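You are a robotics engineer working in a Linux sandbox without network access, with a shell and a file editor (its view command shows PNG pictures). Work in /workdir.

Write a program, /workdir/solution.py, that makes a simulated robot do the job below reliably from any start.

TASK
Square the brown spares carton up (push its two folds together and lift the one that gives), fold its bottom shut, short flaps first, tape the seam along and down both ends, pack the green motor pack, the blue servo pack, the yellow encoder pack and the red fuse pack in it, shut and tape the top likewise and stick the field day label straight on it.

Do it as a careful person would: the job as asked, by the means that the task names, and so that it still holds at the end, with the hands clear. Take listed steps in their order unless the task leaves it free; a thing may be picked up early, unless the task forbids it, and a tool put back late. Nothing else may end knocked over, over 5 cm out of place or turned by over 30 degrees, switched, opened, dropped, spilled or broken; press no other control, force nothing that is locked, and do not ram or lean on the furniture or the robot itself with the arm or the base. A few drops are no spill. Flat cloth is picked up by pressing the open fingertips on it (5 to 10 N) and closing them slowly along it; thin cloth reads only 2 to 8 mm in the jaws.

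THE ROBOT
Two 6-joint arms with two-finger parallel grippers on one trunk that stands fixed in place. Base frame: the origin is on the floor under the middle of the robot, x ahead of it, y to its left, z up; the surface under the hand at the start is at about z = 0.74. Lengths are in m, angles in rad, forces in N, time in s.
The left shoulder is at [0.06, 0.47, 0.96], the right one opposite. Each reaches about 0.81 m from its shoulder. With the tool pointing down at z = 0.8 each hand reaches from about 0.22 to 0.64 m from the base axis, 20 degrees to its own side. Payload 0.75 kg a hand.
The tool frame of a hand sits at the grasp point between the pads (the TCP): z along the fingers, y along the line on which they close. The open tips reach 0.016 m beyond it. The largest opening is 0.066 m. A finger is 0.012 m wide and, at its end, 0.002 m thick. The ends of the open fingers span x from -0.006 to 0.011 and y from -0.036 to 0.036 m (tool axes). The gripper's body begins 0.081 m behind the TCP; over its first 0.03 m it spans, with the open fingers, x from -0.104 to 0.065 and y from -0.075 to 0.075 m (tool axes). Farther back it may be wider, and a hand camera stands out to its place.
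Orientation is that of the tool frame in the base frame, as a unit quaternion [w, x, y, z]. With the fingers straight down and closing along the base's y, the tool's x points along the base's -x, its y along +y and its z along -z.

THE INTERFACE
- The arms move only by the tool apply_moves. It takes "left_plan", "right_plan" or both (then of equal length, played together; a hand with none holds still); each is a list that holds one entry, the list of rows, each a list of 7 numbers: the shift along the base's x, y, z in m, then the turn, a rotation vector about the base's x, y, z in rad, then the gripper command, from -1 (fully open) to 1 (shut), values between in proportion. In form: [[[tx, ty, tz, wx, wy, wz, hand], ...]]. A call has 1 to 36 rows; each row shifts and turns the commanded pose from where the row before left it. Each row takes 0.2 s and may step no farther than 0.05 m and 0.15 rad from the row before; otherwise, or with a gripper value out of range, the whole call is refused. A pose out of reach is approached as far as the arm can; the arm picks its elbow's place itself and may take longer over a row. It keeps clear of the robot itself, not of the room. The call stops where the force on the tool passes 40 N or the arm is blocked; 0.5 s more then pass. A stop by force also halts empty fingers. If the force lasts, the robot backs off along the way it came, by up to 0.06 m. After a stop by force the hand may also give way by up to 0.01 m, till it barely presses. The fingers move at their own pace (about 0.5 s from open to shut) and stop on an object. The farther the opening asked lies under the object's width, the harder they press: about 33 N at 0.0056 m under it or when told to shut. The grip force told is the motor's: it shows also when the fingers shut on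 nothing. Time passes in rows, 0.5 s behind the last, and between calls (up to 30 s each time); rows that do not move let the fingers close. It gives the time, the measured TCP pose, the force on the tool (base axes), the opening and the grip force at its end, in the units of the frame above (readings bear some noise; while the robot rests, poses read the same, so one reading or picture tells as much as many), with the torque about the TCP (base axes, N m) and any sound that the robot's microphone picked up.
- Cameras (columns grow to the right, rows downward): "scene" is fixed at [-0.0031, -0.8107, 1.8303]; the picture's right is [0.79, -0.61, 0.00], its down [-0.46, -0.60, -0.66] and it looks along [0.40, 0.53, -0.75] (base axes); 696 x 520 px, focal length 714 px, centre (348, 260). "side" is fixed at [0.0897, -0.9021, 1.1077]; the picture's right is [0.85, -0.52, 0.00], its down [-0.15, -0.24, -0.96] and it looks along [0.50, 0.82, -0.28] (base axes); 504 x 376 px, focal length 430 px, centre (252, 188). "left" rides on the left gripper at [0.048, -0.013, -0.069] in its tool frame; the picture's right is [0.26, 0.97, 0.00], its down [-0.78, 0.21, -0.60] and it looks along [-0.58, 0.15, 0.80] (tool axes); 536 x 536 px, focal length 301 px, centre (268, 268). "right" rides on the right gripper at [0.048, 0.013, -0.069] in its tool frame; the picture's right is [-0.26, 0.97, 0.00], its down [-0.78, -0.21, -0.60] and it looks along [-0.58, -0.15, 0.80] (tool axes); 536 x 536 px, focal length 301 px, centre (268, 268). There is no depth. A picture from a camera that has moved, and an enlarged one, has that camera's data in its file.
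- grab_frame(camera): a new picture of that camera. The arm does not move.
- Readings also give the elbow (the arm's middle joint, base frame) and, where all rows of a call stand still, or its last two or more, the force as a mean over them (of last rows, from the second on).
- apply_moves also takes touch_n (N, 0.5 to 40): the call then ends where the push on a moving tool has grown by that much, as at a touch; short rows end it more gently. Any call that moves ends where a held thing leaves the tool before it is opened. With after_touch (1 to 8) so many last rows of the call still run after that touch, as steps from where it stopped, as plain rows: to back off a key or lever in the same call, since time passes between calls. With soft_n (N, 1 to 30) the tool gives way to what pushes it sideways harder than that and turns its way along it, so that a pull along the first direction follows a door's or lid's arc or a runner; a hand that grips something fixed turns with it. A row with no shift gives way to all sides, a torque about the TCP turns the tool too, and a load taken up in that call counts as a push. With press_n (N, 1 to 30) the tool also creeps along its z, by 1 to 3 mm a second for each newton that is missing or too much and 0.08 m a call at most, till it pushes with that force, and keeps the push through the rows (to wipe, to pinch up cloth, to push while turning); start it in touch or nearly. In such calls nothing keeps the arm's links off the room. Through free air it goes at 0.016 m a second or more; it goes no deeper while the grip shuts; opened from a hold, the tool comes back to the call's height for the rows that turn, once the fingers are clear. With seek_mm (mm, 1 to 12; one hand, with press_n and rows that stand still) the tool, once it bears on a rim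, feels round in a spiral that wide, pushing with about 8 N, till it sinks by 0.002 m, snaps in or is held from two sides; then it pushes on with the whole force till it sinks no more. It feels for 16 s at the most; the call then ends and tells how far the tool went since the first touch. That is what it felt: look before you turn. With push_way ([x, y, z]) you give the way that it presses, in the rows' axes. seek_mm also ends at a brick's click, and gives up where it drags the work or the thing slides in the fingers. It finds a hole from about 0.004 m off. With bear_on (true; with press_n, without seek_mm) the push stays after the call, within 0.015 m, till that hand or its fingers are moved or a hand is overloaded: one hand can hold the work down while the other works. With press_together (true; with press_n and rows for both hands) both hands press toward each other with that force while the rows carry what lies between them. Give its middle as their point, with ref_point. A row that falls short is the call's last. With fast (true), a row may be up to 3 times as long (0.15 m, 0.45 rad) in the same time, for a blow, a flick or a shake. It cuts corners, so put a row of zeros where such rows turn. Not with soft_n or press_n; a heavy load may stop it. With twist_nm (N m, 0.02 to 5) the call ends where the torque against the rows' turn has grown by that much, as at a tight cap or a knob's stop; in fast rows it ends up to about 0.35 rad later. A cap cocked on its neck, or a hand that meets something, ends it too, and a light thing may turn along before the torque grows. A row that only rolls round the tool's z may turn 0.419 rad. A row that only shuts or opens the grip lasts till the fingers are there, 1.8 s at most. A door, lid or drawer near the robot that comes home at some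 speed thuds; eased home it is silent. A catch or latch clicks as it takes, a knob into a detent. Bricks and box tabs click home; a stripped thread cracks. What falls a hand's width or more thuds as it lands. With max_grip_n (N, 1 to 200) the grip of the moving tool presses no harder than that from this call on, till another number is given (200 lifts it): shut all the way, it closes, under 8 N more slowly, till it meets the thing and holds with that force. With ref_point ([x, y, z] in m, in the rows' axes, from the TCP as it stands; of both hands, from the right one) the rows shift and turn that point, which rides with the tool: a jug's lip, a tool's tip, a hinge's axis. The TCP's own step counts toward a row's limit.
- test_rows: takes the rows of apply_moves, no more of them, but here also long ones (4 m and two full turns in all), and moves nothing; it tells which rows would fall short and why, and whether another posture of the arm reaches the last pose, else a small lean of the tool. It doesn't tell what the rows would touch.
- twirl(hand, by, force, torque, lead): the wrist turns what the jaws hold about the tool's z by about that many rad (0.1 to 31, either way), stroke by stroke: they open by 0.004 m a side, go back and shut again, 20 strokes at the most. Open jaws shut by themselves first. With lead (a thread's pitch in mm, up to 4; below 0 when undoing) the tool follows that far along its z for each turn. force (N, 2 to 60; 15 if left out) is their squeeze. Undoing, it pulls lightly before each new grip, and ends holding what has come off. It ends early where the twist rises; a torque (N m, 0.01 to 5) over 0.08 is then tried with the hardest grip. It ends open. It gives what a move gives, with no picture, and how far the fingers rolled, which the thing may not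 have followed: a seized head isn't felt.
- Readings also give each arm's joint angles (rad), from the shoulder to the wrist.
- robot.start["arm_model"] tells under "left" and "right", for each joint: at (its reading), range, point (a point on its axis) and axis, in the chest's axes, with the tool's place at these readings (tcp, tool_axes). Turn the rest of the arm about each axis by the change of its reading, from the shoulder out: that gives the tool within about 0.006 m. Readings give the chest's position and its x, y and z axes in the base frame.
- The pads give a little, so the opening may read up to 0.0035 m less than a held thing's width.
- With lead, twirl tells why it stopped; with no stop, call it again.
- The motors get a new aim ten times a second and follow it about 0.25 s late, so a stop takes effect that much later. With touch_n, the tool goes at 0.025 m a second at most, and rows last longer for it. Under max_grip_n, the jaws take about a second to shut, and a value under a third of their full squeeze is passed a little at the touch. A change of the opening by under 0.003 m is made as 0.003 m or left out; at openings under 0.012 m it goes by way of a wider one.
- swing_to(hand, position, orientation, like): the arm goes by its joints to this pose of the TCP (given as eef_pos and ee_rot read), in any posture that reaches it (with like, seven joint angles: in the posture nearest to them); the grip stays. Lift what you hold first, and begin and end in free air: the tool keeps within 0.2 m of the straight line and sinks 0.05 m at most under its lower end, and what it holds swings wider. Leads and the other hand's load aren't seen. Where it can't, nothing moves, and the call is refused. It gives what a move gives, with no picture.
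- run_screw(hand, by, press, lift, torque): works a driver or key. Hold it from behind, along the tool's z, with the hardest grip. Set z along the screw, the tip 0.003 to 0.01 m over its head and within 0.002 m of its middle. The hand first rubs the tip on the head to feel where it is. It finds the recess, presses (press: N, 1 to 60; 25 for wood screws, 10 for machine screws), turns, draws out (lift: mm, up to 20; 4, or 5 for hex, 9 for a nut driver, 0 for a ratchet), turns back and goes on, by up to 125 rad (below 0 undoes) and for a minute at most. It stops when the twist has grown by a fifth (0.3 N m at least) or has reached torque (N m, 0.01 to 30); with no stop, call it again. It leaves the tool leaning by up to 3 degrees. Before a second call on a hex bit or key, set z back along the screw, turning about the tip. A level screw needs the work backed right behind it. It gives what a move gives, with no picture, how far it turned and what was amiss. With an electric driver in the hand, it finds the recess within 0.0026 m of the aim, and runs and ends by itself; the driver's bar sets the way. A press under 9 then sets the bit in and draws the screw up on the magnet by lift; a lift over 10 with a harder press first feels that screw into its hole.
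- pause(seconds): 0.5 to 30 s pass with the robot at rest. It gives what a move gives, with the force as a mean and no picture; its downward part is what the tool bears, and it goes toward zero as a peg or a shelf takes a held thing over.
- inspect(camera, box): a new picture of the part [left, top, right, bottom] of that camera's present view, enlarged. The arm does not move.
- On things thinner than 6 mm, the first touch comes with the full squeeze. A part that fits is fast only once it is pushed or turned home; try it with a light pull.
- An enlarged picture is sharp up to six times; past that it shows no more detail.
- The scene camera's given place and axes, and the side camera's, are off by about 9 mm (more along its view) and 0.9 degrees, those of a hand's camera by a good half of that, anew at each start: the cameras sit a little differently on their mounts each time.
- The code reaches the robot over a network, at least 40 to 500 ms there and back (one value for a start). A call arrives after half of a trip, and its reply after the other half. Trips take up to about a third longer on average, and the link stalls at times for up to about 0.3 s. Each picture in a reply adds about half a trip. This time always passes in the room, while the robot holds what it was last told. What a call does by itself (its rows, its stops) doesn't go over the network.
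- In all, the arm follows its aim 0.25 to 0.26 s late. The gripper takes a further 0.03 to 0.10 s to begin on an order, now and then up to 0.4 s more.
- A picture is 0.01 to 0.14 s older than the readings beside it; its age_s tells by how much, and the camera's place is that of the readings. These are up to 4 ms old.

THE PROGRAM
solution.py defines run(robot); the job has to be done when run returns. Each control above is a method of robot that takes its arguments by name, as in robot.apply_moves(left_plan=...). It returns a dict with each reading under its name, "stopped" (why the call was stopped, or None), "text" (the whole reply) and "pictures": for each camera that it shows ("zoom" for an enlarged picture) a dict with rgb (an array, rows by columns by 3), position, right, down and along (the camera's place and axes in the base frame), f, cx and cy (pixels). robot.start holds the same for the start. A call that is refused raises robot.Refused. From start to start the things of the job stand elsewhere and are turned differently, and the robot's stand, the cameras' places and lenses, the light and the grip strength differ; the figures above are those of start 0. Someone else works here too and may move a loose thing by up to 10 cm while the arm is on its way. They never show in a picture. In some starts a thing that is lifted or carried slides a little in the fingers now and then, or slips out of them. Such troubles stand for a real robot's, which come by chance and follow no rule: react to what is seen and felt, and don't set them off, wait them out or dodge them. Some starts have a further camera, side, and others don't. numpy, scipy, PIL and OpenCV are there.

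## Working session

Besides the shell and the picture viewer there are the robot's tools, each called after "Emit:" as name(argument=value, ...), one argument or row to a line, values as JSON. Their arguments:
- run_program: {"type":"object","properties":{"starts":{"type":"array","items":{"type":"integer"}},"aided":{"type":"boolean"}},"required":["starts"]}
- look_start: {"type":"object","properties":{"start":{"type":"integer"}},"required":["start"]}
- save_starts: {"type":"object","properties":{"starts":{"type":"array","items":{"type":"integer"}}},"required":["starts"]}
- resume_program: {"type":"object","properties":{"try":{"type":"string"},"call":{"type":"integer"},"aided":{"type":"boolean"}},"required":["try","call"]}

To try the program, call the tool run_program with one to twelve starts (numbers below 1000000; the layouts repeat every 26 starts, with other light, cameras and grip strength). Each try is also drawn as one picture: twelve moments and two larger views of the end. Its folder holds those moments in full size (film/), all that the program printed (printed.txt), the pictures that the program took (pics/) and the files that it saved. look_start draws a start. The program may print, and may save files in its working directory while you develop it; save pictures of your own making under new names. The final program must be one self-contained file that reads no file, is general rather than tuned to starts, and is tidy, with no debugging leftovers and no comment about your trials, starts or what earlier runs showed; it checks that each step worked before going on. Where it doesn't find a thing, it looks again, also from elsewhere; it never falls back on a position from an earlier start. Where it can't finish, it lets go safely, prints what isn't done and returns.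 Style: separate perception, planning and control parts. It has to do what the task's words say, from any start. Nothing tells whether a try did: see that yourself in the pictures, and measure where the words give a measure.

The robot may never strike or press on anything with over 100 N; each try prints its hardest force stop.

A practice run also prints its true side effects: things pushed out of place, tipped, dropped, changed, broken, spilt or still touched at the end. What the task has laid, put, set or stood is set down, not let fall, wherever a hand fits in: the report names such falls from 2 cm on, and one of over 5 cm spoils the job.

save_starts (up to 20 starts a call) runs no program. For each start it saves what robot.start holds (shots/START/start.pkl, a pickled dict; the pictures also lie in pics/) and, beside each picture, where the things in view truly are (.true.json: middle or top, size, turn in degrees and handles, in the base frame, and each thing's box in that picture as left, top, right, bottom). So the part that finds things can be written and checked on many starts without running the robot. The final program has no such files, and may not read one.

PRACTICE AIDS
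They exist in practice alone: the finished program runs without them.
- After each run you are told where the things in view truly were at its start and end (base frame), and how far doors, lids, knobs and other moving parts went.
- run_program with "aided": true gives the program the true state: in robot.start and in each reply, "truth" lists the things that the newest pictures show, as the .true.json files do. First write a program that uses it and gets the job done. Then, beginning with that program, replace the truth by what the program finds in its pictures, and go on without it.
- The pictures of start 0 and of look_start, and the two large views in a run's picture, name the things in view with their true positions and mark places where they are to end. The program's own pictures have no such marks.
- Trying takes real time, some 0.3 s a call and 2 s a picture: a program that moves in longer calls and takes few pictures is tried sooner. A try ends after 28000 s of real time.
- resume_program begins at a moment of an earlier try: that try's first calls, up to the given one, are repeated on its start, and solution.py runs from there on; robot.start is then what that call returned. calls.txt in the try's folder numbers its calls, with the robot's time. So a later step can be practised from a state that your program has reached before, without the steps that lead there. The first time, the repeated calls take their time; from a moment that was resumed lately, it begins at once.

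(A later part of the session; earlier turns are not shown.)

Emit:
run_program(
  starts=[73,74,75,76,77,78,79,80,81,82,83,84],
)

```text
start 73: the program ran to its end; ended at 1315 s after 840 calls; force stops 0; side effects: none; picture: runs/113_start73/film.png
truly, at the start (base frame, m): brown spares carton middle [0.428, -0.251, 0.742], turned -80.0 degrees; green motor pack middle [0.353, 0.039, 0.76], turned -168.0 degrees; brown spares carton inside top [0.384, -0.259, 0.818], turned -80.0 degrees; blue servo pack middle [0.427, -0.064, 0.757], turned -66.0 degrees; yellow encoder pack middle [0.493, 0.034, 0.759], turned -35.0 degrees; red fuse pack middle [0.356, 0.156, 0.752], turned 141.0 degrees; field day label middle [0.623, -0.036, 0.815], turned -61.0 degrees; brown spares carton back wall middle [0.455, -0.398, 0.751], turned to 178.0 degrees (shut 90.0, open 0.0); brown spares carton back bottom flap middle [0.368, -0.415, 0.751], turned to 0.0 degrees (shut 90.0, open 0.0); brown spares carton left wall middle [0.422, -0.217, 0.748], turned to 2.0 degrees (shut 90.0, open 0.0); brown spares carton back top flap middle [0.543, -0.382, 0.751], turned to 0.0 degrees (shut 90.0, open 0.0); brown spares carton right wall middle [0.462, -0.433, 0.744], turned to 2.0 degrees (shut 90.0, open 0.0); brown spares carton front bottom flap middle [0.341, -0.267, 0.742], turned to 0.0 degrees (shut 90.0, open 0.0); brown spares carton front top flap middle [0.515, -0.235, 0.742], turned to 0.0 degrees (shut 90.0, open 0.0); brown spares carton left bottom flap middle [0.338, -0.232, 0.748], turned to 0.0 degrees (shut 90.0, open 0.0); brown spares carton left top flap middle [0.505, -0.201, 0.748], turned to 0.0 degrees (shut 90.0, open 0.0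)
truly, at the end (base frame, m): brown spares carton middle [0.442, 0.101, 0.792], turned -83.0 degrees; green motor pack middle [0.403, 0.096, 0.767], turned 97.0 degrees; blue servo pack middle [0.332, 0.091, 0.76], turned -85.0 degrees; yellow encoder pack middle [0.332, 0.092, 0.796], turned 6.0 degrees; red fuse pack middle [0.402, 0.099, 0.799], turned 6.0 degrees; field day label middle [0.337, 0.091, 0.845], turned 7.0 degrees; brown spares carton left top flap middle [0.355, 0.167, 0.837], turned to 93.8 degrees (shut 90.0, open 0.0); brown spares carton left wall middle [0.351, 0.205, 0.792], turned to 92.2 degrees (shut 90.0, open 0.0); brown spares carton back top flap middle [0.327, 0.092, 0.843], turned to 90.5 degrees (shut 90.0, open 0.0); brown spares carton front top flap middle [0.404, 0.096, 0.843], turned to 90.3 degrees (shut 90.0, open 0.0); brown spares carton left bottom flap middle [0.355, 0.167, 0.745], turned to 89.7 degrees (shut 90.0, open 0.0); brown spares carton back wall middle [0.289, 0.087, 0.792], turned to 87.8 degrees (shut 90.0, open 0.0); brown spares carton right top flap middle [0.376, 0.021, 0.837], turned to 93.2 degrees (shut 90.0, open 0.0); brown spares carton back bottom flap middle [0.327, 0.092, 0.742], turned to 90.0 degrees (shut 90.0, open 0.0); brown spares carton front bottom flap middle [0.404, 0.096, 0.742], turned to 90.0 degrees (shut 90.0, open 0.0); parcel tape roll middle [0.58, 0.18, 0.764], turned 90.0 degrees
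truly, parts that move: brown spares carton back wall turns from 90 (shut) to 0 (open) degrees: 178 at the start, 45 to 178 on the way, 87.8 at the end; brown spares carton back bottom flap turns from 90 (shut) to 0 (open) degrees: 0 at the start, -31.4 to 90.4 on the way, 90 at the end; brown spares carton left wall turns from 90 (shut) to 0 (open) degrees: 2 at the start, 2 to 135 on the way, 92.2 at the end; brown spares carton back top flap turns from 90 (shut) to 0 (open) degrees: 0 at the start, -89.1 to 90.5 on the way, 90.5 at the end; brown spares carton right wall turns from 90 (shut) to 0 (open) degrees: 2 at the start, 2 to 135 on the way, 92.2 at the end; brown spares carton front bottom flap turns from 90 (shut) to 0 (open) degrees: 0 at the start, -24.9 to 90.4 on the way, 90 at the end; brown spares carton front top flap turns from 90 (shut) to 0 (open) degrees: 0 at the start, -94.1 to 90.4 on the way, 90.3 at the end; brown spares carton left bottom flap turns from 90 (shut) to 0 (open) degrees: 0 at the start, 0 to 154.8 on the way, 89.7 at the end
Trouble in making room: the hand doesn't get down to the yellow pack.
The job is done.

start 74: the program ran to its end; ended at 1326 s after 758 calls; force stops 0; side effects: none; picture: runs/113_start74/film.png
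truly, at the start (base frame, m): brown spares carton middle [0.454, -0.288, 0.742], turned -68.0 degrees; green motor pack middle [0.326, -0.073, 0.76], turned 98.0 degrees; brown spares carton inside top [0.413, -0.305, 0.818], turned -68.0 degrees; blue servo pack middle [0.532, -0.054, 0.757], turned 105.0 degrees; yellow encoder pack middle [0.363, 0.185, 0.759], turned 107.0 degrees; red fuse pack middle [0.449, 0.116, 0.752], turned -167.0 degrees; field day label middle [0.624, -0.149, 0.815], turned -69.0 degrees; brown spares carton back bottom flap middle [0.427, -0.461, 0.751], turned to 0.0 degrees (shut 90.0, open 0.0); brown spares carton front bottom flap middle [0.371, -0.321, 0.742], turned to 0.0 degrees (shut 90.0, open 0.0); brown spares carton left bottom flap middle [0.362, -0.287, 0.748], turned to 0.0 degrees (shut 90.0, open 0.0); brown spares carton right bottom flap middle [0.443, -0.492, 0.744], turned to -0.0 degrees (shut 90.0, open 0.0); brown spares carton back wall middle [0.509, -0.428, 0.751], turned to 178.0 degrees (shut 90.0, open 0.0); brown spares carton left wall middle [0.441, -0.256, 0.748], turned to 2.0 degrees (shut 90.0, open 0.0); brown spares carton right wall middle [0.522, -0.461, 0.744], turned to 2.0 degrees (shut 90.0, open 0.0); brown spares carton back top flap middle [0.592, -0.395, 0.751], turned to 0.0 degrees (shut 90.0, open 0.0); brown spares carton front top flap middle [0.537, -0.256, 0.742], turned to 0.0 degrees (shut 90.0, open 0.0)
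truly, at the end (base frame, m): brown spares carton middle [0.43, 0.016, 0.792], turned -68.0 degrees; green motor pack middle [0.389, 0.003, 0.767], turned 112.0 degrees; blue servo pack middle [0.325, -0.022, 0.76], turned 111.0 degrees; yellow encoder pack middle [0.327, -0.018, 0.796], turned -159.0 degrees; red fuse pack middle [0.392, 0.005, 0.799], turned -159.0 degrees; field day label middle [0.327, -0.019, 0.845], turned 22.0 degrees; brown spares carton right top flap middle [0.386, -0.078, 0.837], turned to 93.7 degrees (shut 90.0, open 0.0); brown spares carton right wall middle [0.398, -0.114, 0.792], turned to 92.2 degrees (shut 90.0, open 0.0); brown spares carton left top flap middle [0.329, 0.058, 0.837], turned to 93.7 degrees (shut 90.0, open 0.0); brown spares carton left wall middle [0.316, 0.094, 0.792], turned to 92.2 degrees (shut 90.0, open 0.0); brown spares carton back top flap middle [0.32, -0.021, 0.843], turned to 90.4 degrees (shut 90.0, open 0.0); brown spares carton front top flap middle [0.394, 0.002, 0.843], turned to 90.3 degrees (shut 90.0, open 0.0); parcel tape roll middle [0.58, 0.18, 0.764], turned 90.0 degrees; brown spares carton back wall middle [0.285, -0.035, 0.792], turned to 87.8 degrees (shut 90.0, open 0.0); brown spares carton right bottom flap middle [0.386, -0.078, 0.745], turned to 89.7 degrees (shut 90.0, open 0.0); brown spares carton left bottom flap middle [0.329, 0.058, 0.745], turned to 89.7 degrees (shut 90.0, open 0.0)
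truly, parts that move: brown spares carton back bottom flap turns from 90 (shut) to 0 (open) degrees: 0 at the start, -31.3 to 90.4 on the way, 90 at the end; brown spares carton front bottom flap turns from 90 (shut) to 0 (open) degrees: 0 at the start, -23.8 to 90.4 on the way, 90 at the end; brown spares carton left bottom flap turns from 90 (shut) to 0 (open) degrees: 0 at the start, 0 to 154.6 on the way, 89.7 at the end; brown spares carton right bottom flap turns from 90 (shut) to 0 (open) degrees: -0 at the start, -0.1 to 155.1 on the way, 89.7 at the end; brown spares carton back wall turns from 90 (shut) to 0 (open) degrees: 178 at the start, 45 to 178 on the way, 87.8 at the end; brown spares carton left wall turns from 90 (shut) to 0 (open) degrees: 2 at the start, 2 to 135 on the way, 92.2 at the end; brown spares carton right wall turns from 90 (shut) to 0 (open) degrees: 2 at the start, 2 to 135 on the way, 92.2 at the end; brown spares carton back top flap turns from 90 (shut) to 0 (open) degrees: 0 at the start, -86.4 to 90.4 on the way, 90.4 at the end
The job is done.

start 75: the program ran to its end; ended at 1734 s after 1081 calls; force stops 0; side effects: none; picture: runs/113_start75/film.png
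truly, at the start (base frame, m): brown spares carton middle [0.47, -0.175, 0.742], turned -90.0 degrees; green motor pack middle [0.353, 0.119, 0.76], turned -57.0 degrees; brown spares carton inside top [0.425, -0.175, 0.818], turned -90.0 degrees; blue servo pack middle [0.481, -0.013, 0.757], turned 179.0 degrees; yellow encoder pack middle [0.461, 0.224, 0.759], turned -43.0 degrees; red fuse pack middle [0.488, 0.134, 0.752], turned -115.0 degrees; field day label middle [0.575, 0.07, 0.815], turned -90.0 degrees; brown spares carton left bottom flap middle [0.385, -0.14, 0.748], turned to 0.0 degrees (shut 90.0, open 0.0); brown spares carton front bottom flap middle [0.381, -0.175, 0.742], turned to 0.0 degrees (shut 90.0, open 0.0); label feeder middle [0.611, 0.07, 0.777], turned -90.0 degrees; brown spares carton left wall middle [0.47, -0.14, 0.748], turned to 2.0 degrees (shut 90.0, open 0.0); brown spares carton back bottom flap middle [0.381, -0.325, 0.751], turned to 0.0 degrees (shut 90.0, open 0.0); parcel tape roll middle [0.58, 0.28, 0.764], turned 90.0 degrees; brown spares carton left top flap middle [0.555, -0.14, 0.748], turned to 0.0 degrees (shut 90.0, open 0.0); brown spares carton right bottom flap middle [0.385, -0.36, 0.744], turned to -0.0 degrees (shut 90.0, open 0.0); brown spares carton back wall middle [0.47, -0.325, 0.751], turned to 178.0 degrees (shut 90.0, open 0.0)
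truly, at the end (base frame, m): brown spares carton middle [0.47, -0.086, 0.792], turned -57.0 degrees; green motor pack middle [0.435, -0.113, 0.767], turned -56.0 degrees; brown spares carton inside top [0.406, -0.128, 0.748], turned -57.0 degrees; blue servo pack middle [0.378, -0.149, 0.76], turned 125.0 degrees; yellow encoder pack middle [0.38, -0.148, 0.796], turned -146.0 degrees; red fuse pack middle [0.439, -0.108, 0.799], turned 34.0 degrees; field day label middle [0.383, -0.146, 0.845], turned -152.0 degrees; brown spares carton right top flap middle [0.446, -0.193, 0.837], turned to 93.7 degrees (shut 90.0, open 0.0); brown spares carton back top flap middle [0.377, -0.154, 0.843], turned to 90.4 degrees (shut 90.0, open 0.0); brown spares carton back wall middle [0.345, -0.174, 0.792], turned to 92.5 degrees (shut 90.0, open 0.0); brown spares carton right wall middle [0.468, -0.224, 0.792], turned to 87.5 degrees (shut 90.0, open 0.0); brown spares carton front top flap middle [0.438, -0.107, 0.843], turned to 90.4 degrees (shut 90.0, open 0.0); brown spares carton left top flap middle [0.369, -0.067, 0.836], turned to 94.0 degrees (shut 90.0, open 0.0); brown spares carton right bottom flap middle [0.446, -0.193, 0.745], turned to 89.7 degrees (shut 90.0, open 0.0); brown spares carton back bottom flap middle [0.377, -0.154, 0.742], turned to 90.0 degrees (shut 90.0, open 0.0); parcel tape roll middle [0.58, 0.28, 0.764], turned 90.0 degrees
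truly, parts that move: brown spares carton left bottom flap turns from 90 (shut) to 0 (open) degrees: 0 at the start, 0 to 155.6 on the way, 89.7 at the end; brown spares carton front bottom flap turns from 90 (shut) to 0 (open) degrees: 0 at the start, -26.2 to 90.5 on the way, 90 at the end; brown spares carton left wall turns from 90 (shut) to 0 (open) degrees: 2 at the start, 2 to 135 on the way, 87.5 at the end; brown spares carton back bottom flap turns from 90 (shut) to 0 (open) degrees: 0 at the start, -35.1 to 90.5 on the way, 90 at the end; brown spares carton left top flap turns from 90 (shut) to 0 (open) degrees: 0 at the start, 0 to 155.3 on the way, 94 at the end; brown spares carton right bottom flap turns from 90 (shut) to 0 (open) degrees: -0 at the start, -0 to 154.9 on the way, 89.7 at the end; brown spares carton back wall turns from 90 (shut) to 0 (open) degrees: 178 at the start, 45 to 178 on the way, 92.5 at the end; brown spares carton right wall turns from 90 (shut) to 0 (open) degrees: 2 at the start, 2 to 135 on the way, 87.5 at the end
Trouble in squaring the carton up: stopped in row 11 (right hand): the arm was blocked; the commanded pose is now the measured one.
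Trouble in taping its bottom: stopped in row 1 (right hand): the held thing left the tool; the commanded pose is now the measured one.
Trouble in taping its bottom: the jaws missed the tape gun.
Trouble in taping its bottom: the tape doesn't run all along the seam and down both ends.
Trouble in packing the blue pack: the hand doesn't get down to the blue pack.
Trouble in taping its top: the tape doesn't run all along the seam and down both ends.
The job is done.

start 76: the program ran to its end; ended at 560 s after 364 calls; force stops 0; side effects: sp servo was dropped, not set down; blue servo pack was let fall 7 cm into its place; picture: runs/113_start76/film.png
truly, at the start (base frame, m): brown spares carton middle [0.484, -0.228, 0.742], turned -121.0 degrees; green motor pack middle [0.374, 0.03, 0.76], turned -94.0 degrees; brown spares carton inside top [0.446, -0.205, 0.818], turned -121.0 degrees; blue servo pack middle [0.451, 0.077, 0.757], turned 84.0 degrees; yellow encoder pack middle [0.443, 0.164, 0.759], turned -89.0 degrees; red fuse pack middle [0.339, 0.148, 0.752], turned 55.0 degrees; field day label middle [0.593, 0.065, 0.815], turned -72.0 degrees; brown spares carton back wall middle [0.408, -0.357, 0.751], turned to 178.0 degrees (shut 90.0, open 0.0); brown spares carton back bottom flap middle [0.331, -0.311, 0.751], turned to 0.0 degrees (shut 90.0, open 0.0); brown spares carton front bottom flap middle [0.408, -0.182, 0.742], turned to 0.0 degrees (shut 90.0, open 0.0); brown spares carton left wall middle [0.502, -0.198, 0.748], turned to 2.0 degrees (shut 90.0, open 0.0); brown spares carton left bottom flap middle [0.429, -0.154, 0.748], turned to 0.0 degrees (shut 90.0, open 0.0); brown spares carton right wall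 middle [0.389, -0.387, 0.744], turned to 2.0 degrees (shut 90.0, open 0.0); brown spares carton right bottom flap middle [0.317, -0.343, 0.744], turned to -0.0 degrees (shut 90.0, open 0.0); brown spares carton back top flap middle [0.484, -0.402, 0.751], turned to 0.0 degrees (shut 90.0, open 0.0); brown spares carton front top flap middle [0.561, -0.273, 0.742], turned to 0.0 degrees (shut 90.0, open 0.0)
truly, at the end (base frame, m): brown spares carton middle [0.456, -0.077, 0.742], turned -119.0 degrees; green motor pack middle [0.482, 0.398, 0.76], turned -9.0 degrees; brown spares carton inside top [0.417, -0.055, 0.818], turned -119.0 degrees; blue servo pack middle [0.505, 0.243, 0.771], turned -21.0 degrees; yellow encoder pack middle [0.444, 0.276, 0.759], turned -27.0 degrees; red fuse pack middle [0.364, 0.337, 0.752], turned 156.0 degrees; field day label middle [0.593, 0.065, 0.815], turned -72.0 degrees; red tape gun middle [0.515, -0.576, 0.769], turned 0.0 degrees; label feeder middle [0.627, 0.076, 0.777], turned -72.0 degrees; parcel tape roll middle [0.58, 0.28, 0.764], turned 90.0 degrees; brown spares carton left bottom flap middle [0.399, -0.005, 0.748], turned to 0.0 degrees (shut 90.0, open 0.0); brown spares carton left wall middle [0.473, -0.046, 0.748], turned to 2.0 degrees (shut 90.0, open 0.0); brown spares carton front bottom flap middle [0.378, -0.033, 0.742], turned to 0.1 degrees (shut 90.0, open 0.0); brown spares carton right top flap middle [0.44, -0.28, 0.744], turned to -0.0 degrees (shut 90.0, open 0.0); brown spares carton left top flap middle [0.547, -0.088, 0.748], turned to 0.0 degrees (shut 90.0, open 0.0); brown spares carton back top flap middle [0.46, -0.251, 0.751], turned to 0.0 degrees (shut 90.0, open 0.0)
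truly, parts that move: brown spares carton back wall turns from 90 (shut) to 0 (open) degrees: 178 at the start, 178 to 178 on the way, 178 at the end; brown spares carton back bottom flap turns from 90 (shut) to 0 (open) degrees: 0 at the start, 0 to 0 on the way, 0 at the end; brown spares carton front bottom flap turns from 90 (shut) to 0 (open) degrees: 0 at the start, 0 to 0.1 on the way, 0.1 at the end; brown spares carton left wall turns from 90 (shut) to 0 (open) degrees: 2 at the start, 2 to 2 on the way, 2 at the end; brown spares carton left bottom flap turns from 90 (shut) to 0 (open) degrees: 0 at the start, 0 to 0 on the way, 0 at the end; brown spares carton right wall turns from 90 (shut) to 0 (open) degrees: 2 at the start, 2 to 2 on the way, 2 at the end; brown spares carton right bottom flap turns from 90 (shut) to 0 (open) degrees: -0 at the start, -0 to -0 on the way, 0 at the end; brown spares carton back top flap turns from 90 (shut) to 0 (open) degrees: 0 at the start, 0 to 0 on the way, 0 at the end
Trouble in making room: stopped in row 5 (left hand): the held thing left the tool; the commanded pose is now the measured one.
Trouble in making room: the blue pack is not to be seen.
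Trouble in making room: the blue pack is not to be seen.
Trouble in making room: the blue pack is not to be seen.
Trouble in making room: the blue pack is not to be seen.
Trouble in making room: the blue pack is not to be seen.
Trouble in making room: the blue pack is not to be seen.
Not done: making room, squaring the carton up, standing it bottom up, folding its bottom shut, taping its bottom, turning it over, opening its top wide, packing the green pack, packing the blue pack, packing the yellow pack, packing the red pack, folding its top shut, taping its top, sticking the label on, clearing the hands.

start 77: the program ran to its end; ended at 1278 s after 833 calls; force stops 0; side effects: none; picture: runs/113_start77/film.png
truly, at the start (base frame, m): green motor pack middle [0.439, 0.077, 0.76], turned -136.0 degrees; brown spares carton inside top [0.475, -0.175, 0.818], turned -90.0 degrees; blue servo pack middle [0.533, 0.196, 0.757], turned -100.0 degrees; yellow encoder pack middle [0.448, 0.231, 0.759], turned -25.0 degrees; red fuse pack middle [0.541, 0.092, 0.752], turned -51.0 degrees; field day label middle [0.625, 0.07, 0.815], turned -90.0 degrees; brown spares carton left bottom flap middle [0.435, -0.14, 0.748], turned to 0.0 degrees (shut 90.0, open 0.0); brown spares carton front bottom flap middle [0.431, -0.175, 0.742], turned to 0.0 degrees (shut 90.0, open 0.0); brown spares carton left wall middle [0.52, -0.14, 0.748], turned to 2.0 degrees (shut 90.0, open 0.0); parcel tape roll middle [0.63, 0.28, 0.764], turned 90.0 degrees; label feeder middle [0.661, 0.07, 0.777], turned -90.0 degrees; brown spares carton back bottom flap middle [0.431, -0.325, 0.751], turned to 0.0 degrees (shut 90.0, open 0.0); brown spares carton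 right bottom flap middle [0.435, -0.36, 0.744], turned to -0.0 degrees (shut 90.0, open 0.0)
truly, at the end (base frame, m): brown spares carton middle [0.479, -0.104, 0.792], turned -57.0 degrees; green motor pack middle [0.444, -0.129, 0.767], turned 125.0 degrees; brown spares carton inside top [0.414, -0.146, 0.748], turned -57.0 degrees; blue servo pack middle [0.387, -0.164, 0.76], turned 126.0 degrees; yellow encoder pack middle [0.391, -0.164, 0.796], turned 33.0 degrees; red fuse pack middle [0.448, -0.126, 0.799], turned 34.0 degrees; field day label middle [0.389, -0.165, 0.845], turned -150.0 degrees; brown spares carton back top flap middle [0.386, -0.172, 0.843], turned to 90.5 degrees (shut 90.0, open 0.0); brown spares carton right top flap middle [0.455, -0.211, 0.835], turned to 95.5 degrees (shut 90.0, open 0.0); brown spares carton back wall middle [0.354, -0.193, 0.792], turned to 92.5 degrees (shut 90.0, open 0.0); brown spares carton right wall middle [0.477, -0.242, 0.792], turned to 87.5 degrees (shut 90.0, open 0.0); brown spares carton front top flap middle [0.447, -0.125, 0.843], turned to 90.3 degrees (shut 90.0, open 0.0); brown spares carton left top flap middle [0.377, -0.086, 0.837], turned to 93.5 degrees (shut 90.0, open 0.0); brown spares carton right bottom flap middle [0.455, -0.211, 0.745], turned to 89.7 degrees (shut 90.0, open 0.0); brown spares carton back bottom flap middle [0.386, -0.172, 0.742], turned to 90.0 degrees (shut 90.0, open 0.0); brown spares carton left wall middle [0.355, -0.055, 0.792], turned to 87.5 degrees (shut 90.0, open 0.0)
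truly, parts that move: brown spares carton left bottom flap turns from 90 (shut) to 0 (open) degrees: 0 at the start, 0 to 154.6 on the way, 89.7 at the end; brown spares carton front bottom flap turns from 90 (shut) to 0 (open) degrees: 0 at the start, -25.4 to 90.4 on the way, 90 at the end; brown spares carton left wall turns from 90 (shut) to 0 (open) degrees: 2 at the start, 2 to 135 on the way, 87.5 at the end; brown spares carton back bottom flap turns from 90 (shut) to 0 (open) degrees: 0 at the start, -36.1 to 90.5 on the way, 90 at the end; brown spares carton right bottom flap turns from 90 (shut) to 0 (open) degrees: -0 at the start, -0.2 to 155 on the way, 89.7 at the end; brown spares carton right wall turns from 90 (shut) to 0 (open) degrees: 2 at the start, 2 to 135 on the way, 87.5 at the end; brown spares carton back wall turns from 90 (shut) to 0 (open) degrees: 178 at the start, 45 to 178 on the way, 92.5 at the end; brown spares carton right top flap turns from 90 (shut) to 0 (open) degrees: -0 at the start, -0 to 154.9 on the way, 95.5 at the end
Trouble in making room: stopped in row 5 (left hand): the held thing left the tool; the commanded pose is now the measured one.
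Trouble in squaring the carton up: stopped in row 11 (right hand): the arm was blocked; the commanded pose is now the measured one.
Trouble in packing the green pack: the hand doesn't get down to the green pack.
The job is done.

start 78: the program ran to its end; ended at 1341 s after 893 calls; force stops 0; side effects: none; picture: runs/113_start78/film.png
truly, at the start (base frame, m): green motor pack middle [0.368, -0.038, 0.76], turned -35.0 degrees; brown spares carton inside top [0.482, -0.208, 0.818], turned -84.0 degrees; blue servo pack middle [0.516, -0.033, 0.757], turned 90.0 degrees; yellow encoder pack middle [0.45, 0.188, 0.759], turned 167.0 degrees; red fuse pack middle [0.363, 0.071, 0.752], turned -14.0 degrees; field day label middle [0.581, 0.077, 0.815], turned -91.0 degrees; brown spares carton front bottom flap middle [0.438, -0.213, 0.742], turned to 0.0 degrees (shut 90.0, open 0.0); brown spares carton left bottom flap middle [0.438, -0.178, 0.748], turned to 0.0 degrees (shut 90.0, open 0.0); brown spares carton back bottom flap middle [0.455, -0.362, 0.751], turned to 0.0 degrees (shut 90.0, open 0.0); label feeder middle [0.617, 0.076, 0.777], turned -91.0 degrees; brown spares carton right bottom flap middle [0.463, -0.397, 0.744], turned to -0.0 degrees (shut 90.0, open 0.0); brown spares carton left wall middle [0.522, -0.168, 0.748], turned to 2.0 degrees (shut 90.0, open 0.0); parcel tape roll middle [0.58, 0.28, 0.764], turned 90.0 degrees; brown spares carton back wall middle [0.543, -0.352, 0.751], turned to 178.0 degrees (shut 90.0, open 0.0); brown spares carton right wall middle [0.547, -0.387, 0.744], turned to 2.0 degrees (shut 90.0, open 0.0); brown spares carton left top flap middle [0.607, -0.159, 0.748], turned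 to 0.0 degrees (shut 90.0, open 0.0)
truly, at the end (base frame, m): brown spares carton middle [0.462, -0.091, 0.792], turned -57.0 degrees; green motor pack middle [0.426, -0.121, 0.767], turned -55.0 degrees; brown spares carton inside top [0.398, -0.133, 0.748], turned -57.0 degrees; blue servo pack middle [0.37, -0.153, 0.762], turned -56.0 degrees; yellow encoder pack middle [0.377, -0.154, 0.798], turned -145.0 degrees; red fuse pack middle [0.427, -0.116, 0.799], turned -149.0 degrees; field day label middle [0.375, -0.152, 0.845], turned -151.0 degrees; brown spares carton right top flap middle [0.439, -0.198, 0.837], turned to 93.6 degrees (shut 90.0, open 0.0); brown spares carton back top flap middle [0.369, -0.16, 0.843], turned to 90.3 degrees (shut 90.0, open 0.0); brown spares carton back wall middle [0.337, -0.181, 0.792], turned to 92.5 degrees (shut 90.0, open 0.0); brown spares carton right wall middle [0.461, -0.229, 0.792], turned to 87.5 degrees (shut 90.0, open 0.0); brown spares carton front top flap middle [0.43, -0.112, 0.843], turned to 90.3 degrees (shut 90.0, open 0.0); brown spares carton left top flap middle [0.36, -0.074, 0.837], turned to 93.5 degrees (shut 90.0, open 0.0); brown spares carton right bottom flap middle [0.439, -0.198, 0.745], turned to 89.7 degrees (shut 90.0, open 0.0); brown spares carton back bottom flap middle [0.369, -0.16, 0.742], turned to 90.0 degrees (shut 90.0, open 0.0); parcel tape roll middle [0.58, 0.28, 0.764], turned 90.0 degrees
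truly, parts that move: brown spares carton front bottom flap turns from 90 (shut) to 0 (open) degrees: 0 at the start, -25.2 to 90.5 on the way, 90 at the end; brown spares carton left bottom flap turns from 90 (shut) to 0 (open) degrees: 0 at the start, 0 to 155.1 on the way, 89.7 at the end; brown spares carton back bottom flap turns from 90 (shut) to 0 (open) degrees: 0 at the start, -35.2 to 90.5 on the way, 90 at the end; brown spares carton right bottom flap turns from 90 (shut) to 0 (open) degrees: -0 at the start, -0 to 155.1 on the way, 89.7 at the end; brown spares carton left wall turns from 90 (shut) to 0 (open) degrees: 2 at the start, 2 to 135 on the way, 87.5 at the end; brown spares carton back wall turns from 90 (shut) to 0 (open) degrees: 178 at the start, 45 to 178 on the way, 92.5 at the end; brown spares carton right wall turns from 90 (shut) to 0 (open) degrees: 2 at the start, 2 to 135 on the way, 87.5 at the end; brown spares carton left top flap turns from 90 (shut) to 0 (open) degrees: 0 at the start, 0 to 154.5 on the way, 93.5 at the end
Trouble in packing the green pack: the jaws missed the green pack.
Trouble in taping its top: the tape doesn't run all along the seam and down both ends.
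The job is done.

start 79: the program ran to its end; ended at 1431 s after 754 calls; force stops 0; side effects: none; picture: runs/113_start79/film.png
truly, at the start (base frame, m): brown spares carton middle [0.507, -0.142, 0.742], turned -87.0 degrees; green motor pack middle [0.399, 0.133, 0.76], turned -77.0 degrees; brown spares carton inside top [0.463, -0.144, 0.818], turned -87.0 degrees; blue servo pack middle [0.413, 0.015, 0.757], turned 4.0 degrees; yellow encoder pack middle [0.511, 0.115, 0.759], turned 103.0 degrees; red fuse pack middle [0.51, 0.272, 0.752], turned -162.0 degrees; field day label middle [0.644, 0.137, 0.815], turned -95.0 degrees; brown spares carton left bottom flap middle [0.421, -0.111, 0.748], turned to 0.0 degrees (shut 90.0, open 0.0); brown spares carton front bottom flap middle [0.418, -0.146, 0.742], turned to 0.0 degrees (shut 90.0, open 0.0); brown spares carton back bottom flap middle [0.425, -0.296, 0.751], turned to 0.0 degrees (shut 90.0, open 0.0); brown spares carton left wall middle [0.506, -0.107, 0.748], turned to 2.0 degrees (shut 90.0, open 0.0); brown spares carton right bottom flap middle [0.431, -0.33, 0.744], turned to -0.0 degrees (shut 90.0, open 0.0); brown spares carton back wall middle [0.514, -0.292, 0.751], turned to 178.0 degrees (shut 90.0, open 0.0); brown spares carton right wall middle [0.516, -0.327, 0.744], turned to 2.0 degrees (shut 90.0, open 0.0); brown spares carton left top flap middle [0.59, -0.103, 0.748], turned to 0.0 degrees (shut 90.0, open 0.0); brown spares carton front top flap middle [0.596, -0.138, 0.742], turned to 0.0 degrees (shut 90.0, open 0.0)
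truly, at the end (base frame, m): brown spares carton middle [0.486, -0.106, 0.792], turned -58.0 degrees; green motor pack middle [0.448, -0.132, 0.767], turned 122.0 degrees; brown spares carton inside top [0.421, -0.146, 0.748], turned -58.0 degrees; blue servo pack middle [0.392, -0.166, 0.76], turned -60.0 degrees; yellow encoder pack middle [0.392, -0.167, 0.796], turned 33.0 degrees; red fuse pack middle [0.454, -0.127, 0.799], turned 33.0 degrees; field day label middle [0.394, -0.17, 0.845], turned -146.0 degrees; brown spares carton back top flap middle [0.391, -0.172, 0.843], turned to 90.4 degrees (shut 90.0, open 0.0); brown spares carton right top flap middle [0.46, -0.212, 0.836], turned to 94.2 degrees (shut 90.0, open 0.0); brown spares carton back wall middle [0.359, -0.192, 0.792], turned to 92.5 degrees (shut 90.0, open 0.0); brown spares carton right wall middle [0.481, -0.244, 0.792], turned to 87.5 degrees (shut 90.0, open 0.0); brown spares carton front top flap middle [0.453, -0.126, 0.843], turned to 90.4 degrees (shut 90.0, open 0.0); brown spares carton left top flap middle [0.385, -0.085, 0.836], turned to 94.2 degrees (shut 90.0, open 0.0); brown spares carton right bottom flap middle [0.46, -0.212, 0.745], turned to 89.7 degrees (shut 90.0, open 0.0); brown spares carton back bottom flap middle [0.391, -0.172, 0.742], turned to 90.0 degrees (shut 90.0, open 0.0); brown spares carton left wall middle [0.363, -0.054, 0.792], turned to 87.5 degrees (shut 90.0, open 0.0)
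truly, parts that move: brown spares carton left bottom flap turns from 90 (shut) to 0 (open) degrees: 0 at the start, 0 to 155.1 on the way, 89.7 at the end; brown spares carton front bottom flap turns from 90 (shut) to 0 (open) degrees: 0 at the start, -24.8 to 90.4 on the way, 90 at the end; brown spares carton back bottom flap turns from 90 (shut) to 0 (open) degrees: 0 at the start, -34.8 to 90.5 on the way, 90 at the end; brown spares carton left wall turns from 90 (shut) to 0 (open) degrees: 2 at the start, 2 to 135 on the way, 87.5 at the end; brown spares carton right bottom flap turns from 90 (shut) to 0 (open) degrees: -0 at the start, -0 to 155.7 on the way, 89.7 at the end; brown spares carton back wall turns from 90 (shut) to 0 (open) degrees: 178 at the start, 45 to 178 on the way, 92.5 at the end; brown spares carton right wall turns from 90 (shut) to 0 (open) degrees: 2 at the start, 2 to 135 on the way, 87.5 at the end; brown spares carton left top flap turns from 90 (shut) to 0 (open) degrees: 0 at the start, 0 to 155.4 on the way, 94.2 at the end
The job is done.

start 80: the program ran to its end; ended at 1491 s after 758 calls; force stops 0; side effects: none; picture: runs/113_start80/film.png
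truly, at the start (base frame, m): brown spares carton middle [0.419, -0.161, 0.742], turned -74.0 degrees; green motor pack middle [0.448, 0.062, 0.76], turned -99.0 degrees; brown spares carton inside top [0.376, -0.173, 0.818], turned -74.0 degrees; blue servo pack middle [0.48, 0.187, 0.757], turned -167.0 degrees; yellow encoder pack middle [0.461, 0.271, 0.759], turned 45.0 degrees; red fuse pack middle [0.365, 0.214, 0.752], turned -3.0 degrees; field day label middle [0.604, 0.054, 0.815], turned -55.0 degrees; brown spares carton left bottom flap middle [0.327, -0.15, 0.748], turned to 0.0 degrees (shut 90.0, open 0.0); brown spares carton left wall middle [0.409, -0.128, 0.748], turned to 2.0 degrees (shut 90.0, open 0.0); brown spares carton front bottom flap middle [0.333, -0.185, 0.742], turned to 0.0 degrees (shut 90.0, open 0.0); brown spares carton left top flap middle [0.491, -0.105, 0.748], turned to 0.0 degrees (shut 90.0, open 0.0); brown spares carton front top flap middle [0.504, -0.137, 0.742], turned to 0.0 degrees (shut 90.0, open 0.0); brown spares carton back bottom flap middle [0.374, -0.33, 0.751], turned to 0.0 degrees (shut 90.0, open 0.0); brown spares carton back wall middle [0.459, -0.306, 0.751], turned to 178.0 degrees (shut 90.0, open 0.0); brown spares carton right bottom flap middle [0.387, -0.362, 0.744], turned to -0.0 degrees (shut 90.0, open 0.0); brown spares carton right wall middle [0.469, -0.34, 0.744], turned to 2.0 degrees (shut 90.0, open 0.0)
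truly, at the end (base frame, m): brown spares carton middle [0.391, 0.179, 0.792], turned -81.0 degrees; green motor pack middle [0.351, 0.176, 0.767], turned -82.0 degrees; brown spares carton inside top [0.315, 0.167, 0.748], turned -81.0 degrees; blue servo pack middle [0.28, 0.166, 0.76], turned -82.0 degrees; yellow encoder pack middle [0.286, 0.166, 0.796], turned 8.0 degrees; red fuse pack middle [0.355, 0.174, 0.799], turned 7.0 degrees; field day label middle [0.283, 0.165, 0.845], turned 8.0 degrees; brown spares carton left top flap middle [0.303, 0.242, 0.836], turned to 95.1 degrees (shut 90.0, open 0.0); brown spares carton left wall middle [0.298, 0.28, 0.792], turned to 91.4 degrees (shut 90.0, open 0.0); brown spares carton front top flap middle [0.354, 0.173, 0.843], turned to 90.4 degrees (shut 90.0, open 0.0); brown spares carton back top flap middle [0.277, 0.165, 0.843], turned to 90.6 degrees (shut 90.0, open 0.0); brown spares carton left bottom flap middle [0.303, 0.242, 0.745], turned to 89.8 degrees (shut 90.0, open 0.0); brown spares carton right top flap middle [0.327, 0.097, 0.837], turned to 93.7 degrees (shut 90.0, open 0.0); brown spares carton back wall middle [0.239, 0.159, 0.792], turned to 88.6 degrees (shut 90.0, open 0.0); brown spares carton front bottom flap middle [0.354, 0.173, 0.742], turned to 90.1 degrees (shut 90.0, open 0.0); brown spares carton back bottom flap middle [0.277, 0.165, 0.742], turned to 90.1 degrees (shut 90.0, open 0.0)
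truly, parts that move: brown spares carton left bottom flap turns from 90 (shut) to 0 (open) degrees: 0 at the start, 0 to 155.3 on the way, 89.8 at the end; brown spares carton left wall turns from 90 (shut) to 0 (open) degrees: 2 at the start, 2 to 135 on the way, 91.4 at the end; brown spares carton front bottom flap turns from 90 (shut) to 0 (open) degrees: 0 at the start, -24.4 to 90.5 on the way, 90.1 at the end; brown spares carton left top flap turns from 90 (shut) to 0 (open) degrees: 0 at the start, 0 to 154.2 on the way, 95.1 at the end; brown spares carton front top flap turns from 90 (shut) to 0 (open) degrees: 0 at the start, -100.5 to 90.5 on the way, 90.4 at the end; brown spares carton back bottom flap turns from 90 (shut) to 0 (open) degrees: 0 at the start, -31.3 to 90.6 on the way, 90.1 at the end; brown spares carton back wall turns from 90 (shut) to 0 (open) degrees: 178 at the start, 45 to 178 on the way, 88.6 at the end; brown spares carton right bottom flap turns from 90 (shut) to 0 (open) degrees: -0 at the start, -0 to 155.6 on the way, 89.8 at the end
Trouble in squaring the carton up: stopped in row 11 (right hand): the arm was blocked; the commanded pose is now the measured one.
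The job is done.

start 81: the program ran to its end; ended at 1590 s after 901 calls; force stops 0; side effects: none; picture: runs/113_start81/film.png
truly, at the start (base frame, m): green motor pack middle [0.454, -0.068, 0.76], turned 173.0 degrees; brown spares carton inside top [0.472, -0.227, 0.818], turned -111.0 degrees; blue servo pack middle [0.48, 0.024, 0.757], turned -17.0 degrees; yellow encoder pack middle [0.357, 0.157, 0.759], turned 136.0 degrees; red fuse pack middle [0.363, 0.006, 0.752], turned -160.0 degrees; field day label middle [0.576, 0.003, 0.815], turned -75.0 degrees; brown spares carton back wall middle [0.46, -0.383, 0.751], turned to 178.0 degrees (shut 90.0, open 0.0); brown spares carton back bottom flap middle [0.377, -0.351, 0.751], turned to 0.0 degrees (shut 90.0, open 0.0); brown spares carton right wall middle [0.447, -0.416, 0.744], turned to 2.0 degrees (shut 90.0, open 0.0); brown spares carton right bottom flap middle [0.368, -0.385, 0.744], turned to -0.0 degrees (shut 90.0, open 0.0); brown spares carton back top flap middle [0.543, -0.415, 0.751], turned to 0.0 degrees (shut 90.0, open 0.0); brown spares carton right top flap middle [0.527, -0.446, 0.744], turned to -0.0 degrees (shut 90.0, open 0.0); brown spares carton front bottom flap middle [0.431, -0.211, 0.742], turned to 0.0 degrees (shut 90.0, open 0.0); brown spares carton left wall middle [0.526, -0.21, 0.748], turned to 2.0 degrees (shut 90.0, open 0.0); brown spares carton left bottom flap middle [0.447, -0.18, 0.748], turned to 0.0 degrees (shut 90.0, open 0.0); brown spares carton front top flap middle [0.597, -0.275, 0.742], turned to 0.0 degrees (shut 90.0, open 0.0)
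truly, at the end (base frame, m): brown spares carton middle [0.485, 0.172, 0.792], turned -95.0 degrees; green motor pack middle [0.442, 0.177, 0.767], turned 85.0 degrees; brown spares carton inside top [0.408, 0.179, 0.748], turned -95.0 degrees; blue servo pack middle [0.373, 0.181, 0.76], turned -94.0 degrees; yellow encoder pack middle [0.376, 0.182, 0.796], turned -4.0 degrees; red fuse pack middle [0.442, 0.179, 0.799], turned -4.0 degrees; field day label middle [0.379, 0.184, 0.845], turned -5.0 degrees; brown spares carton left top flap middle [0.416, 0.249, 0.837], turned to 93.7 degrees (shut 90.0, open 0.0); brown spares carton back top flap middle [0.369, 0.176, 0.843], turned to 90.4 degrees (shut 90.0, open 0.0); brown spares carton left wall middle [0.418, 0.287, 0.792], turned to 87.5 degrees (shut 90.0, open 0.0); brown spares carton front top flap middle [0.447, 0.175, 0.843], turned to 90.3 degrees (shut 90.0, open 0.0); brown spares carton back wall middle [0.331, 0.18, 0.792], turned to 92.5 degrees (shut 90.0, open 0.0); brown spares carton left bottom flap middle [0.416, 0.249, 0.745], turned to 89.7 degrees (shut 90.0, open 0.0); brown spares carton right top flap middle [0.4, 0.102, 0.836], turned to 94.0 degrees (shut 90.0, open 0.0); brown spares carton back bottom flap middle [0.369, 0.176, 0.742], turned to 90.0 degrees (shut 90.0, open 0.0); brown spares carton front bottom flap middle [0.447, 0.175, 0.742], turned to 90.0 degrees (shut 90.0, open 0.0)
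truly, parts that move: brown spares carton back wall turns from 90 (shut) to 0 (open) degrees: 178 at the start, 45 to 178 on the way, 92.5 at the end; brown spares carton back bottom flap turns from 90 (shut) to 0 (open) degrees: 0 at the start, -34.5 to 90.6 on the way, 90 at the end; brown spares carton right wall turns from 90 (shut) to 0 (open) degrees: 2 at the start, 2 to 135 on the way, 87.5 at the end; brown spares carton right bottom flap turns from 90 (shut) to 0 (open) degrees: -0 at the start, -0 to 155.1 on the way, 89.7 at the end; brown spares carton back top flap turns from 90 (shut) to 0 (open) degrees: 0 at the start, -83.7 to 90.4 on the way, 90.4 at the end; brown spares carton right top flap turns from 90 (shut) to 0 (open) degrees: -0 at the start, -0.1 to 155.5 on the way, 94 at the end; brown spares carton front bottom flap turns from 90 (shut) to 0 (open) degrees: 0 at the start, -24.7 to 90.4 on the way, 90 at the end; brown spares carton left wall turns from 90 (shut) to 0 (open) degrees: 2 at the start, 2 to 135 on the way, 87.5 at the end
Trouble in packing the red pack: stopped in row 1 (left hand): the held thing left the tool; the commanded pose is now the measured one.
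Trouble in taping its top: stopped in row 3 (right hand): the held thing left the tool; the commanded pose is now the measured one.
The job is done.

start 82: the program ran to its end; ended at 2188 s after 1243 calls; force stops 0; side effects: none; picture: runs/113_start82/film.png
truly, at the start (base frame, m): brown spares carton middle [0.477, -0.269, 0.742], turned -110.0 degrees; green motor pack middle [0.358, 0.073, 0.76], turned 117.0 degrees; brown spares carton inside top [0.435, -0.254, 0.818], turned -110.0 degrees; blue servo pack middle [0.44, -0.06, 0.757], turned 81.0 degrees; yellow encoder pack middle [0.45, 0.128, 0.759], turned 82.0 degrees; red fuse pack middle [0.325, -0.104, 0.752], turned 60.0 degrees; field day label middle [0.581, -0.025, 0.815], turned -64.0 degrees; brown spares carton front bottom flap middle [0.393, -0.239, 0.742], turned to 0.0 degrees (shut 90.0, open 0.0); brown spares carton left bottom flap middle [0.409, -0.207, 0.748], turned to 0.0 degrees (shut 90.0, open 0.0); brown spares carton back bottom flap middle [0.342, -0.38, 0.751], turned to 0.0 degrees (shut 90.0, open 0.0); brown spares carton left wall middle [0.489, -0.236, 0.748], turned to 2.0 degrees (shut 90.0, open 0.0); brown spares carton back wall middle [0.426, -0.41, 0.751], turned to 178.0 degrees (shut 90.0, open 0.0); brown spares carton right bottom flap middle [0.334, -0.415, 0.744], turned to -0.0 degrees (shut 90.0, open 0.0); brown spares carton right wall middle [0.414, -0.444, 0.744], turned to 2.0 degrees (shut 90.0, open 0.0); brown spares carton left top flap middle [0.568, -0.265, 0.748], turned to 0.0 degrees (shut 90.0, open 0.0); brown spares carton front top flap middle [0.56, -0.3, 0.742], turned to 0.0 degrees (shut 90.0,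 open 0.0)
truly, at the end (base frame, m): brown spares carton middle [0.458, 0.142, 0.792], turned -92.0 degrees; green motor pack middle [0.415, 0.141, 0.767], turned 88.0 degrees; blue servo pack middle [0.349, 0.145, 0.76], turned 88.0 degrees; yellow encoder pack middle [0.354, 0.141, 0.796], turned 179.0 degrees; red fuse pack middle [0.421, 0.14, 0.799], turned -1.0 degrees; field day label middle [0.347, 0.145, 0.845], turned -1.0 degrees; brown spares carton left top flap middle [0.385, 0.215, 0.837], turned to 93.5 degrees (shut 90.0, open 0.0); brown spares carton left wall middle [0.385, 0.253, 0.792], turned to 87.6 degrees (shut 90.0, open 0.0); brown spares carton back top flap middle [0.342, 0.14, 0.843], turned to 90.4 degrees (shut 90.0, open 0.0); brown spares carton front top flap middle [0.419, 0.143, 0.843], turned to 90.3 degrees (shut 90.0, open 0.0); brown spares carton back wall middle [0.304, 0.141, 0.792], turned to 92.4 degrees (shut 90.0, open 0.0); brown spares carton left bottom flap middle [0.385, 0.215, 0.745], turned to 89.7 degrees (shut 90.0, open 0.0); brown spares carton right top flap middle [0.377, 0.068, 0.836], turned to 94.0 degrees (shut 90.0, open 0.0); brown spares carton back bottom flap middle [0.342, 0.14, 0.742], turned to 90.0 degrees (shut 90.0, open 0.0); brown spares carton front bottom flap middle [0.419, 0.143, 0.742], turned to 90.0 degrees (shut 90.0, open 0.0); brown spares carton right wall middle [0.377, 0.03, 0.792], turned to 87.6 degrees (shut 90.0, open 0.0)
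truly, parts that move: brown spares carton front bottom flap turns from 90 (shut) to 0 (open) degrees: 0 at the start, -25.2 to 90.4 on the way, 90 at the end; brown spares carton left bottom flap turns from 90 (shut) to 0 (open) degrees: 0 at the start, 0 to 155.5 on the way, 89.7 at the end; brown spares carton back bottom flap turns from 90 (shut) to 0 (open) degrees: 0 at the start, -32.2 to 90.6 on the way, 90 at the end; brown spares carton left wall turns from 90 (shut) to 0 (open) degrees: 2 at the start, 2 to 135 on the way, 87.6 at the end; brown spares carton back wall turns from 90 (shut) to 0 (open) degrees: 178 at the start, 45 to 178 on the way, 92.4 at the end; brown spares carton right bottom flap turns from 90 (shut) to 0 (open) degrees: -0 at the start, -0 to 155.2 on the way, 89.7 at the end; brown spares carton right wall turns from 90 (shut) to 0 (open) degrees: 2 at the start, 2 to 135 on the way, 87.6 at the end; brown spares carton left top flap turns from 90 (shut) to 0 (open) degrees: 0 at the start, 0 to 154.4 on the way, 93.5 at the end
Trouble in squaring the carton up: the fingers slide off the raised fold.
Trouble in squaring the carton up: the fingers slide off the raised fold.
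Trouble in squaring the carton up: the fingers slide off the raised fold.
Trouble in squaring the carton up: stopped in row 11 (right hand): the arm was blocked; the commanded pose is now the measured one.
Trouble in squaring the carton up: the fingers slide off the raised fold.
Trouble in squaring the carton up: the fingers slide off the raised fold.
Trouble in taping its bottom: the tape doesn't run all along the seam and down both ends.
Trouble in taping its bottom: the tape doesn't run all along the seam and down both ends.
Trouble in packing the red pack: there is no room or no reach to take the red pack.
The job is done.

start 83: the program ran to its end; ended at 1354 s after 861 calls; force stops 0; side effects: none; picture: runs/113_start83/film.png
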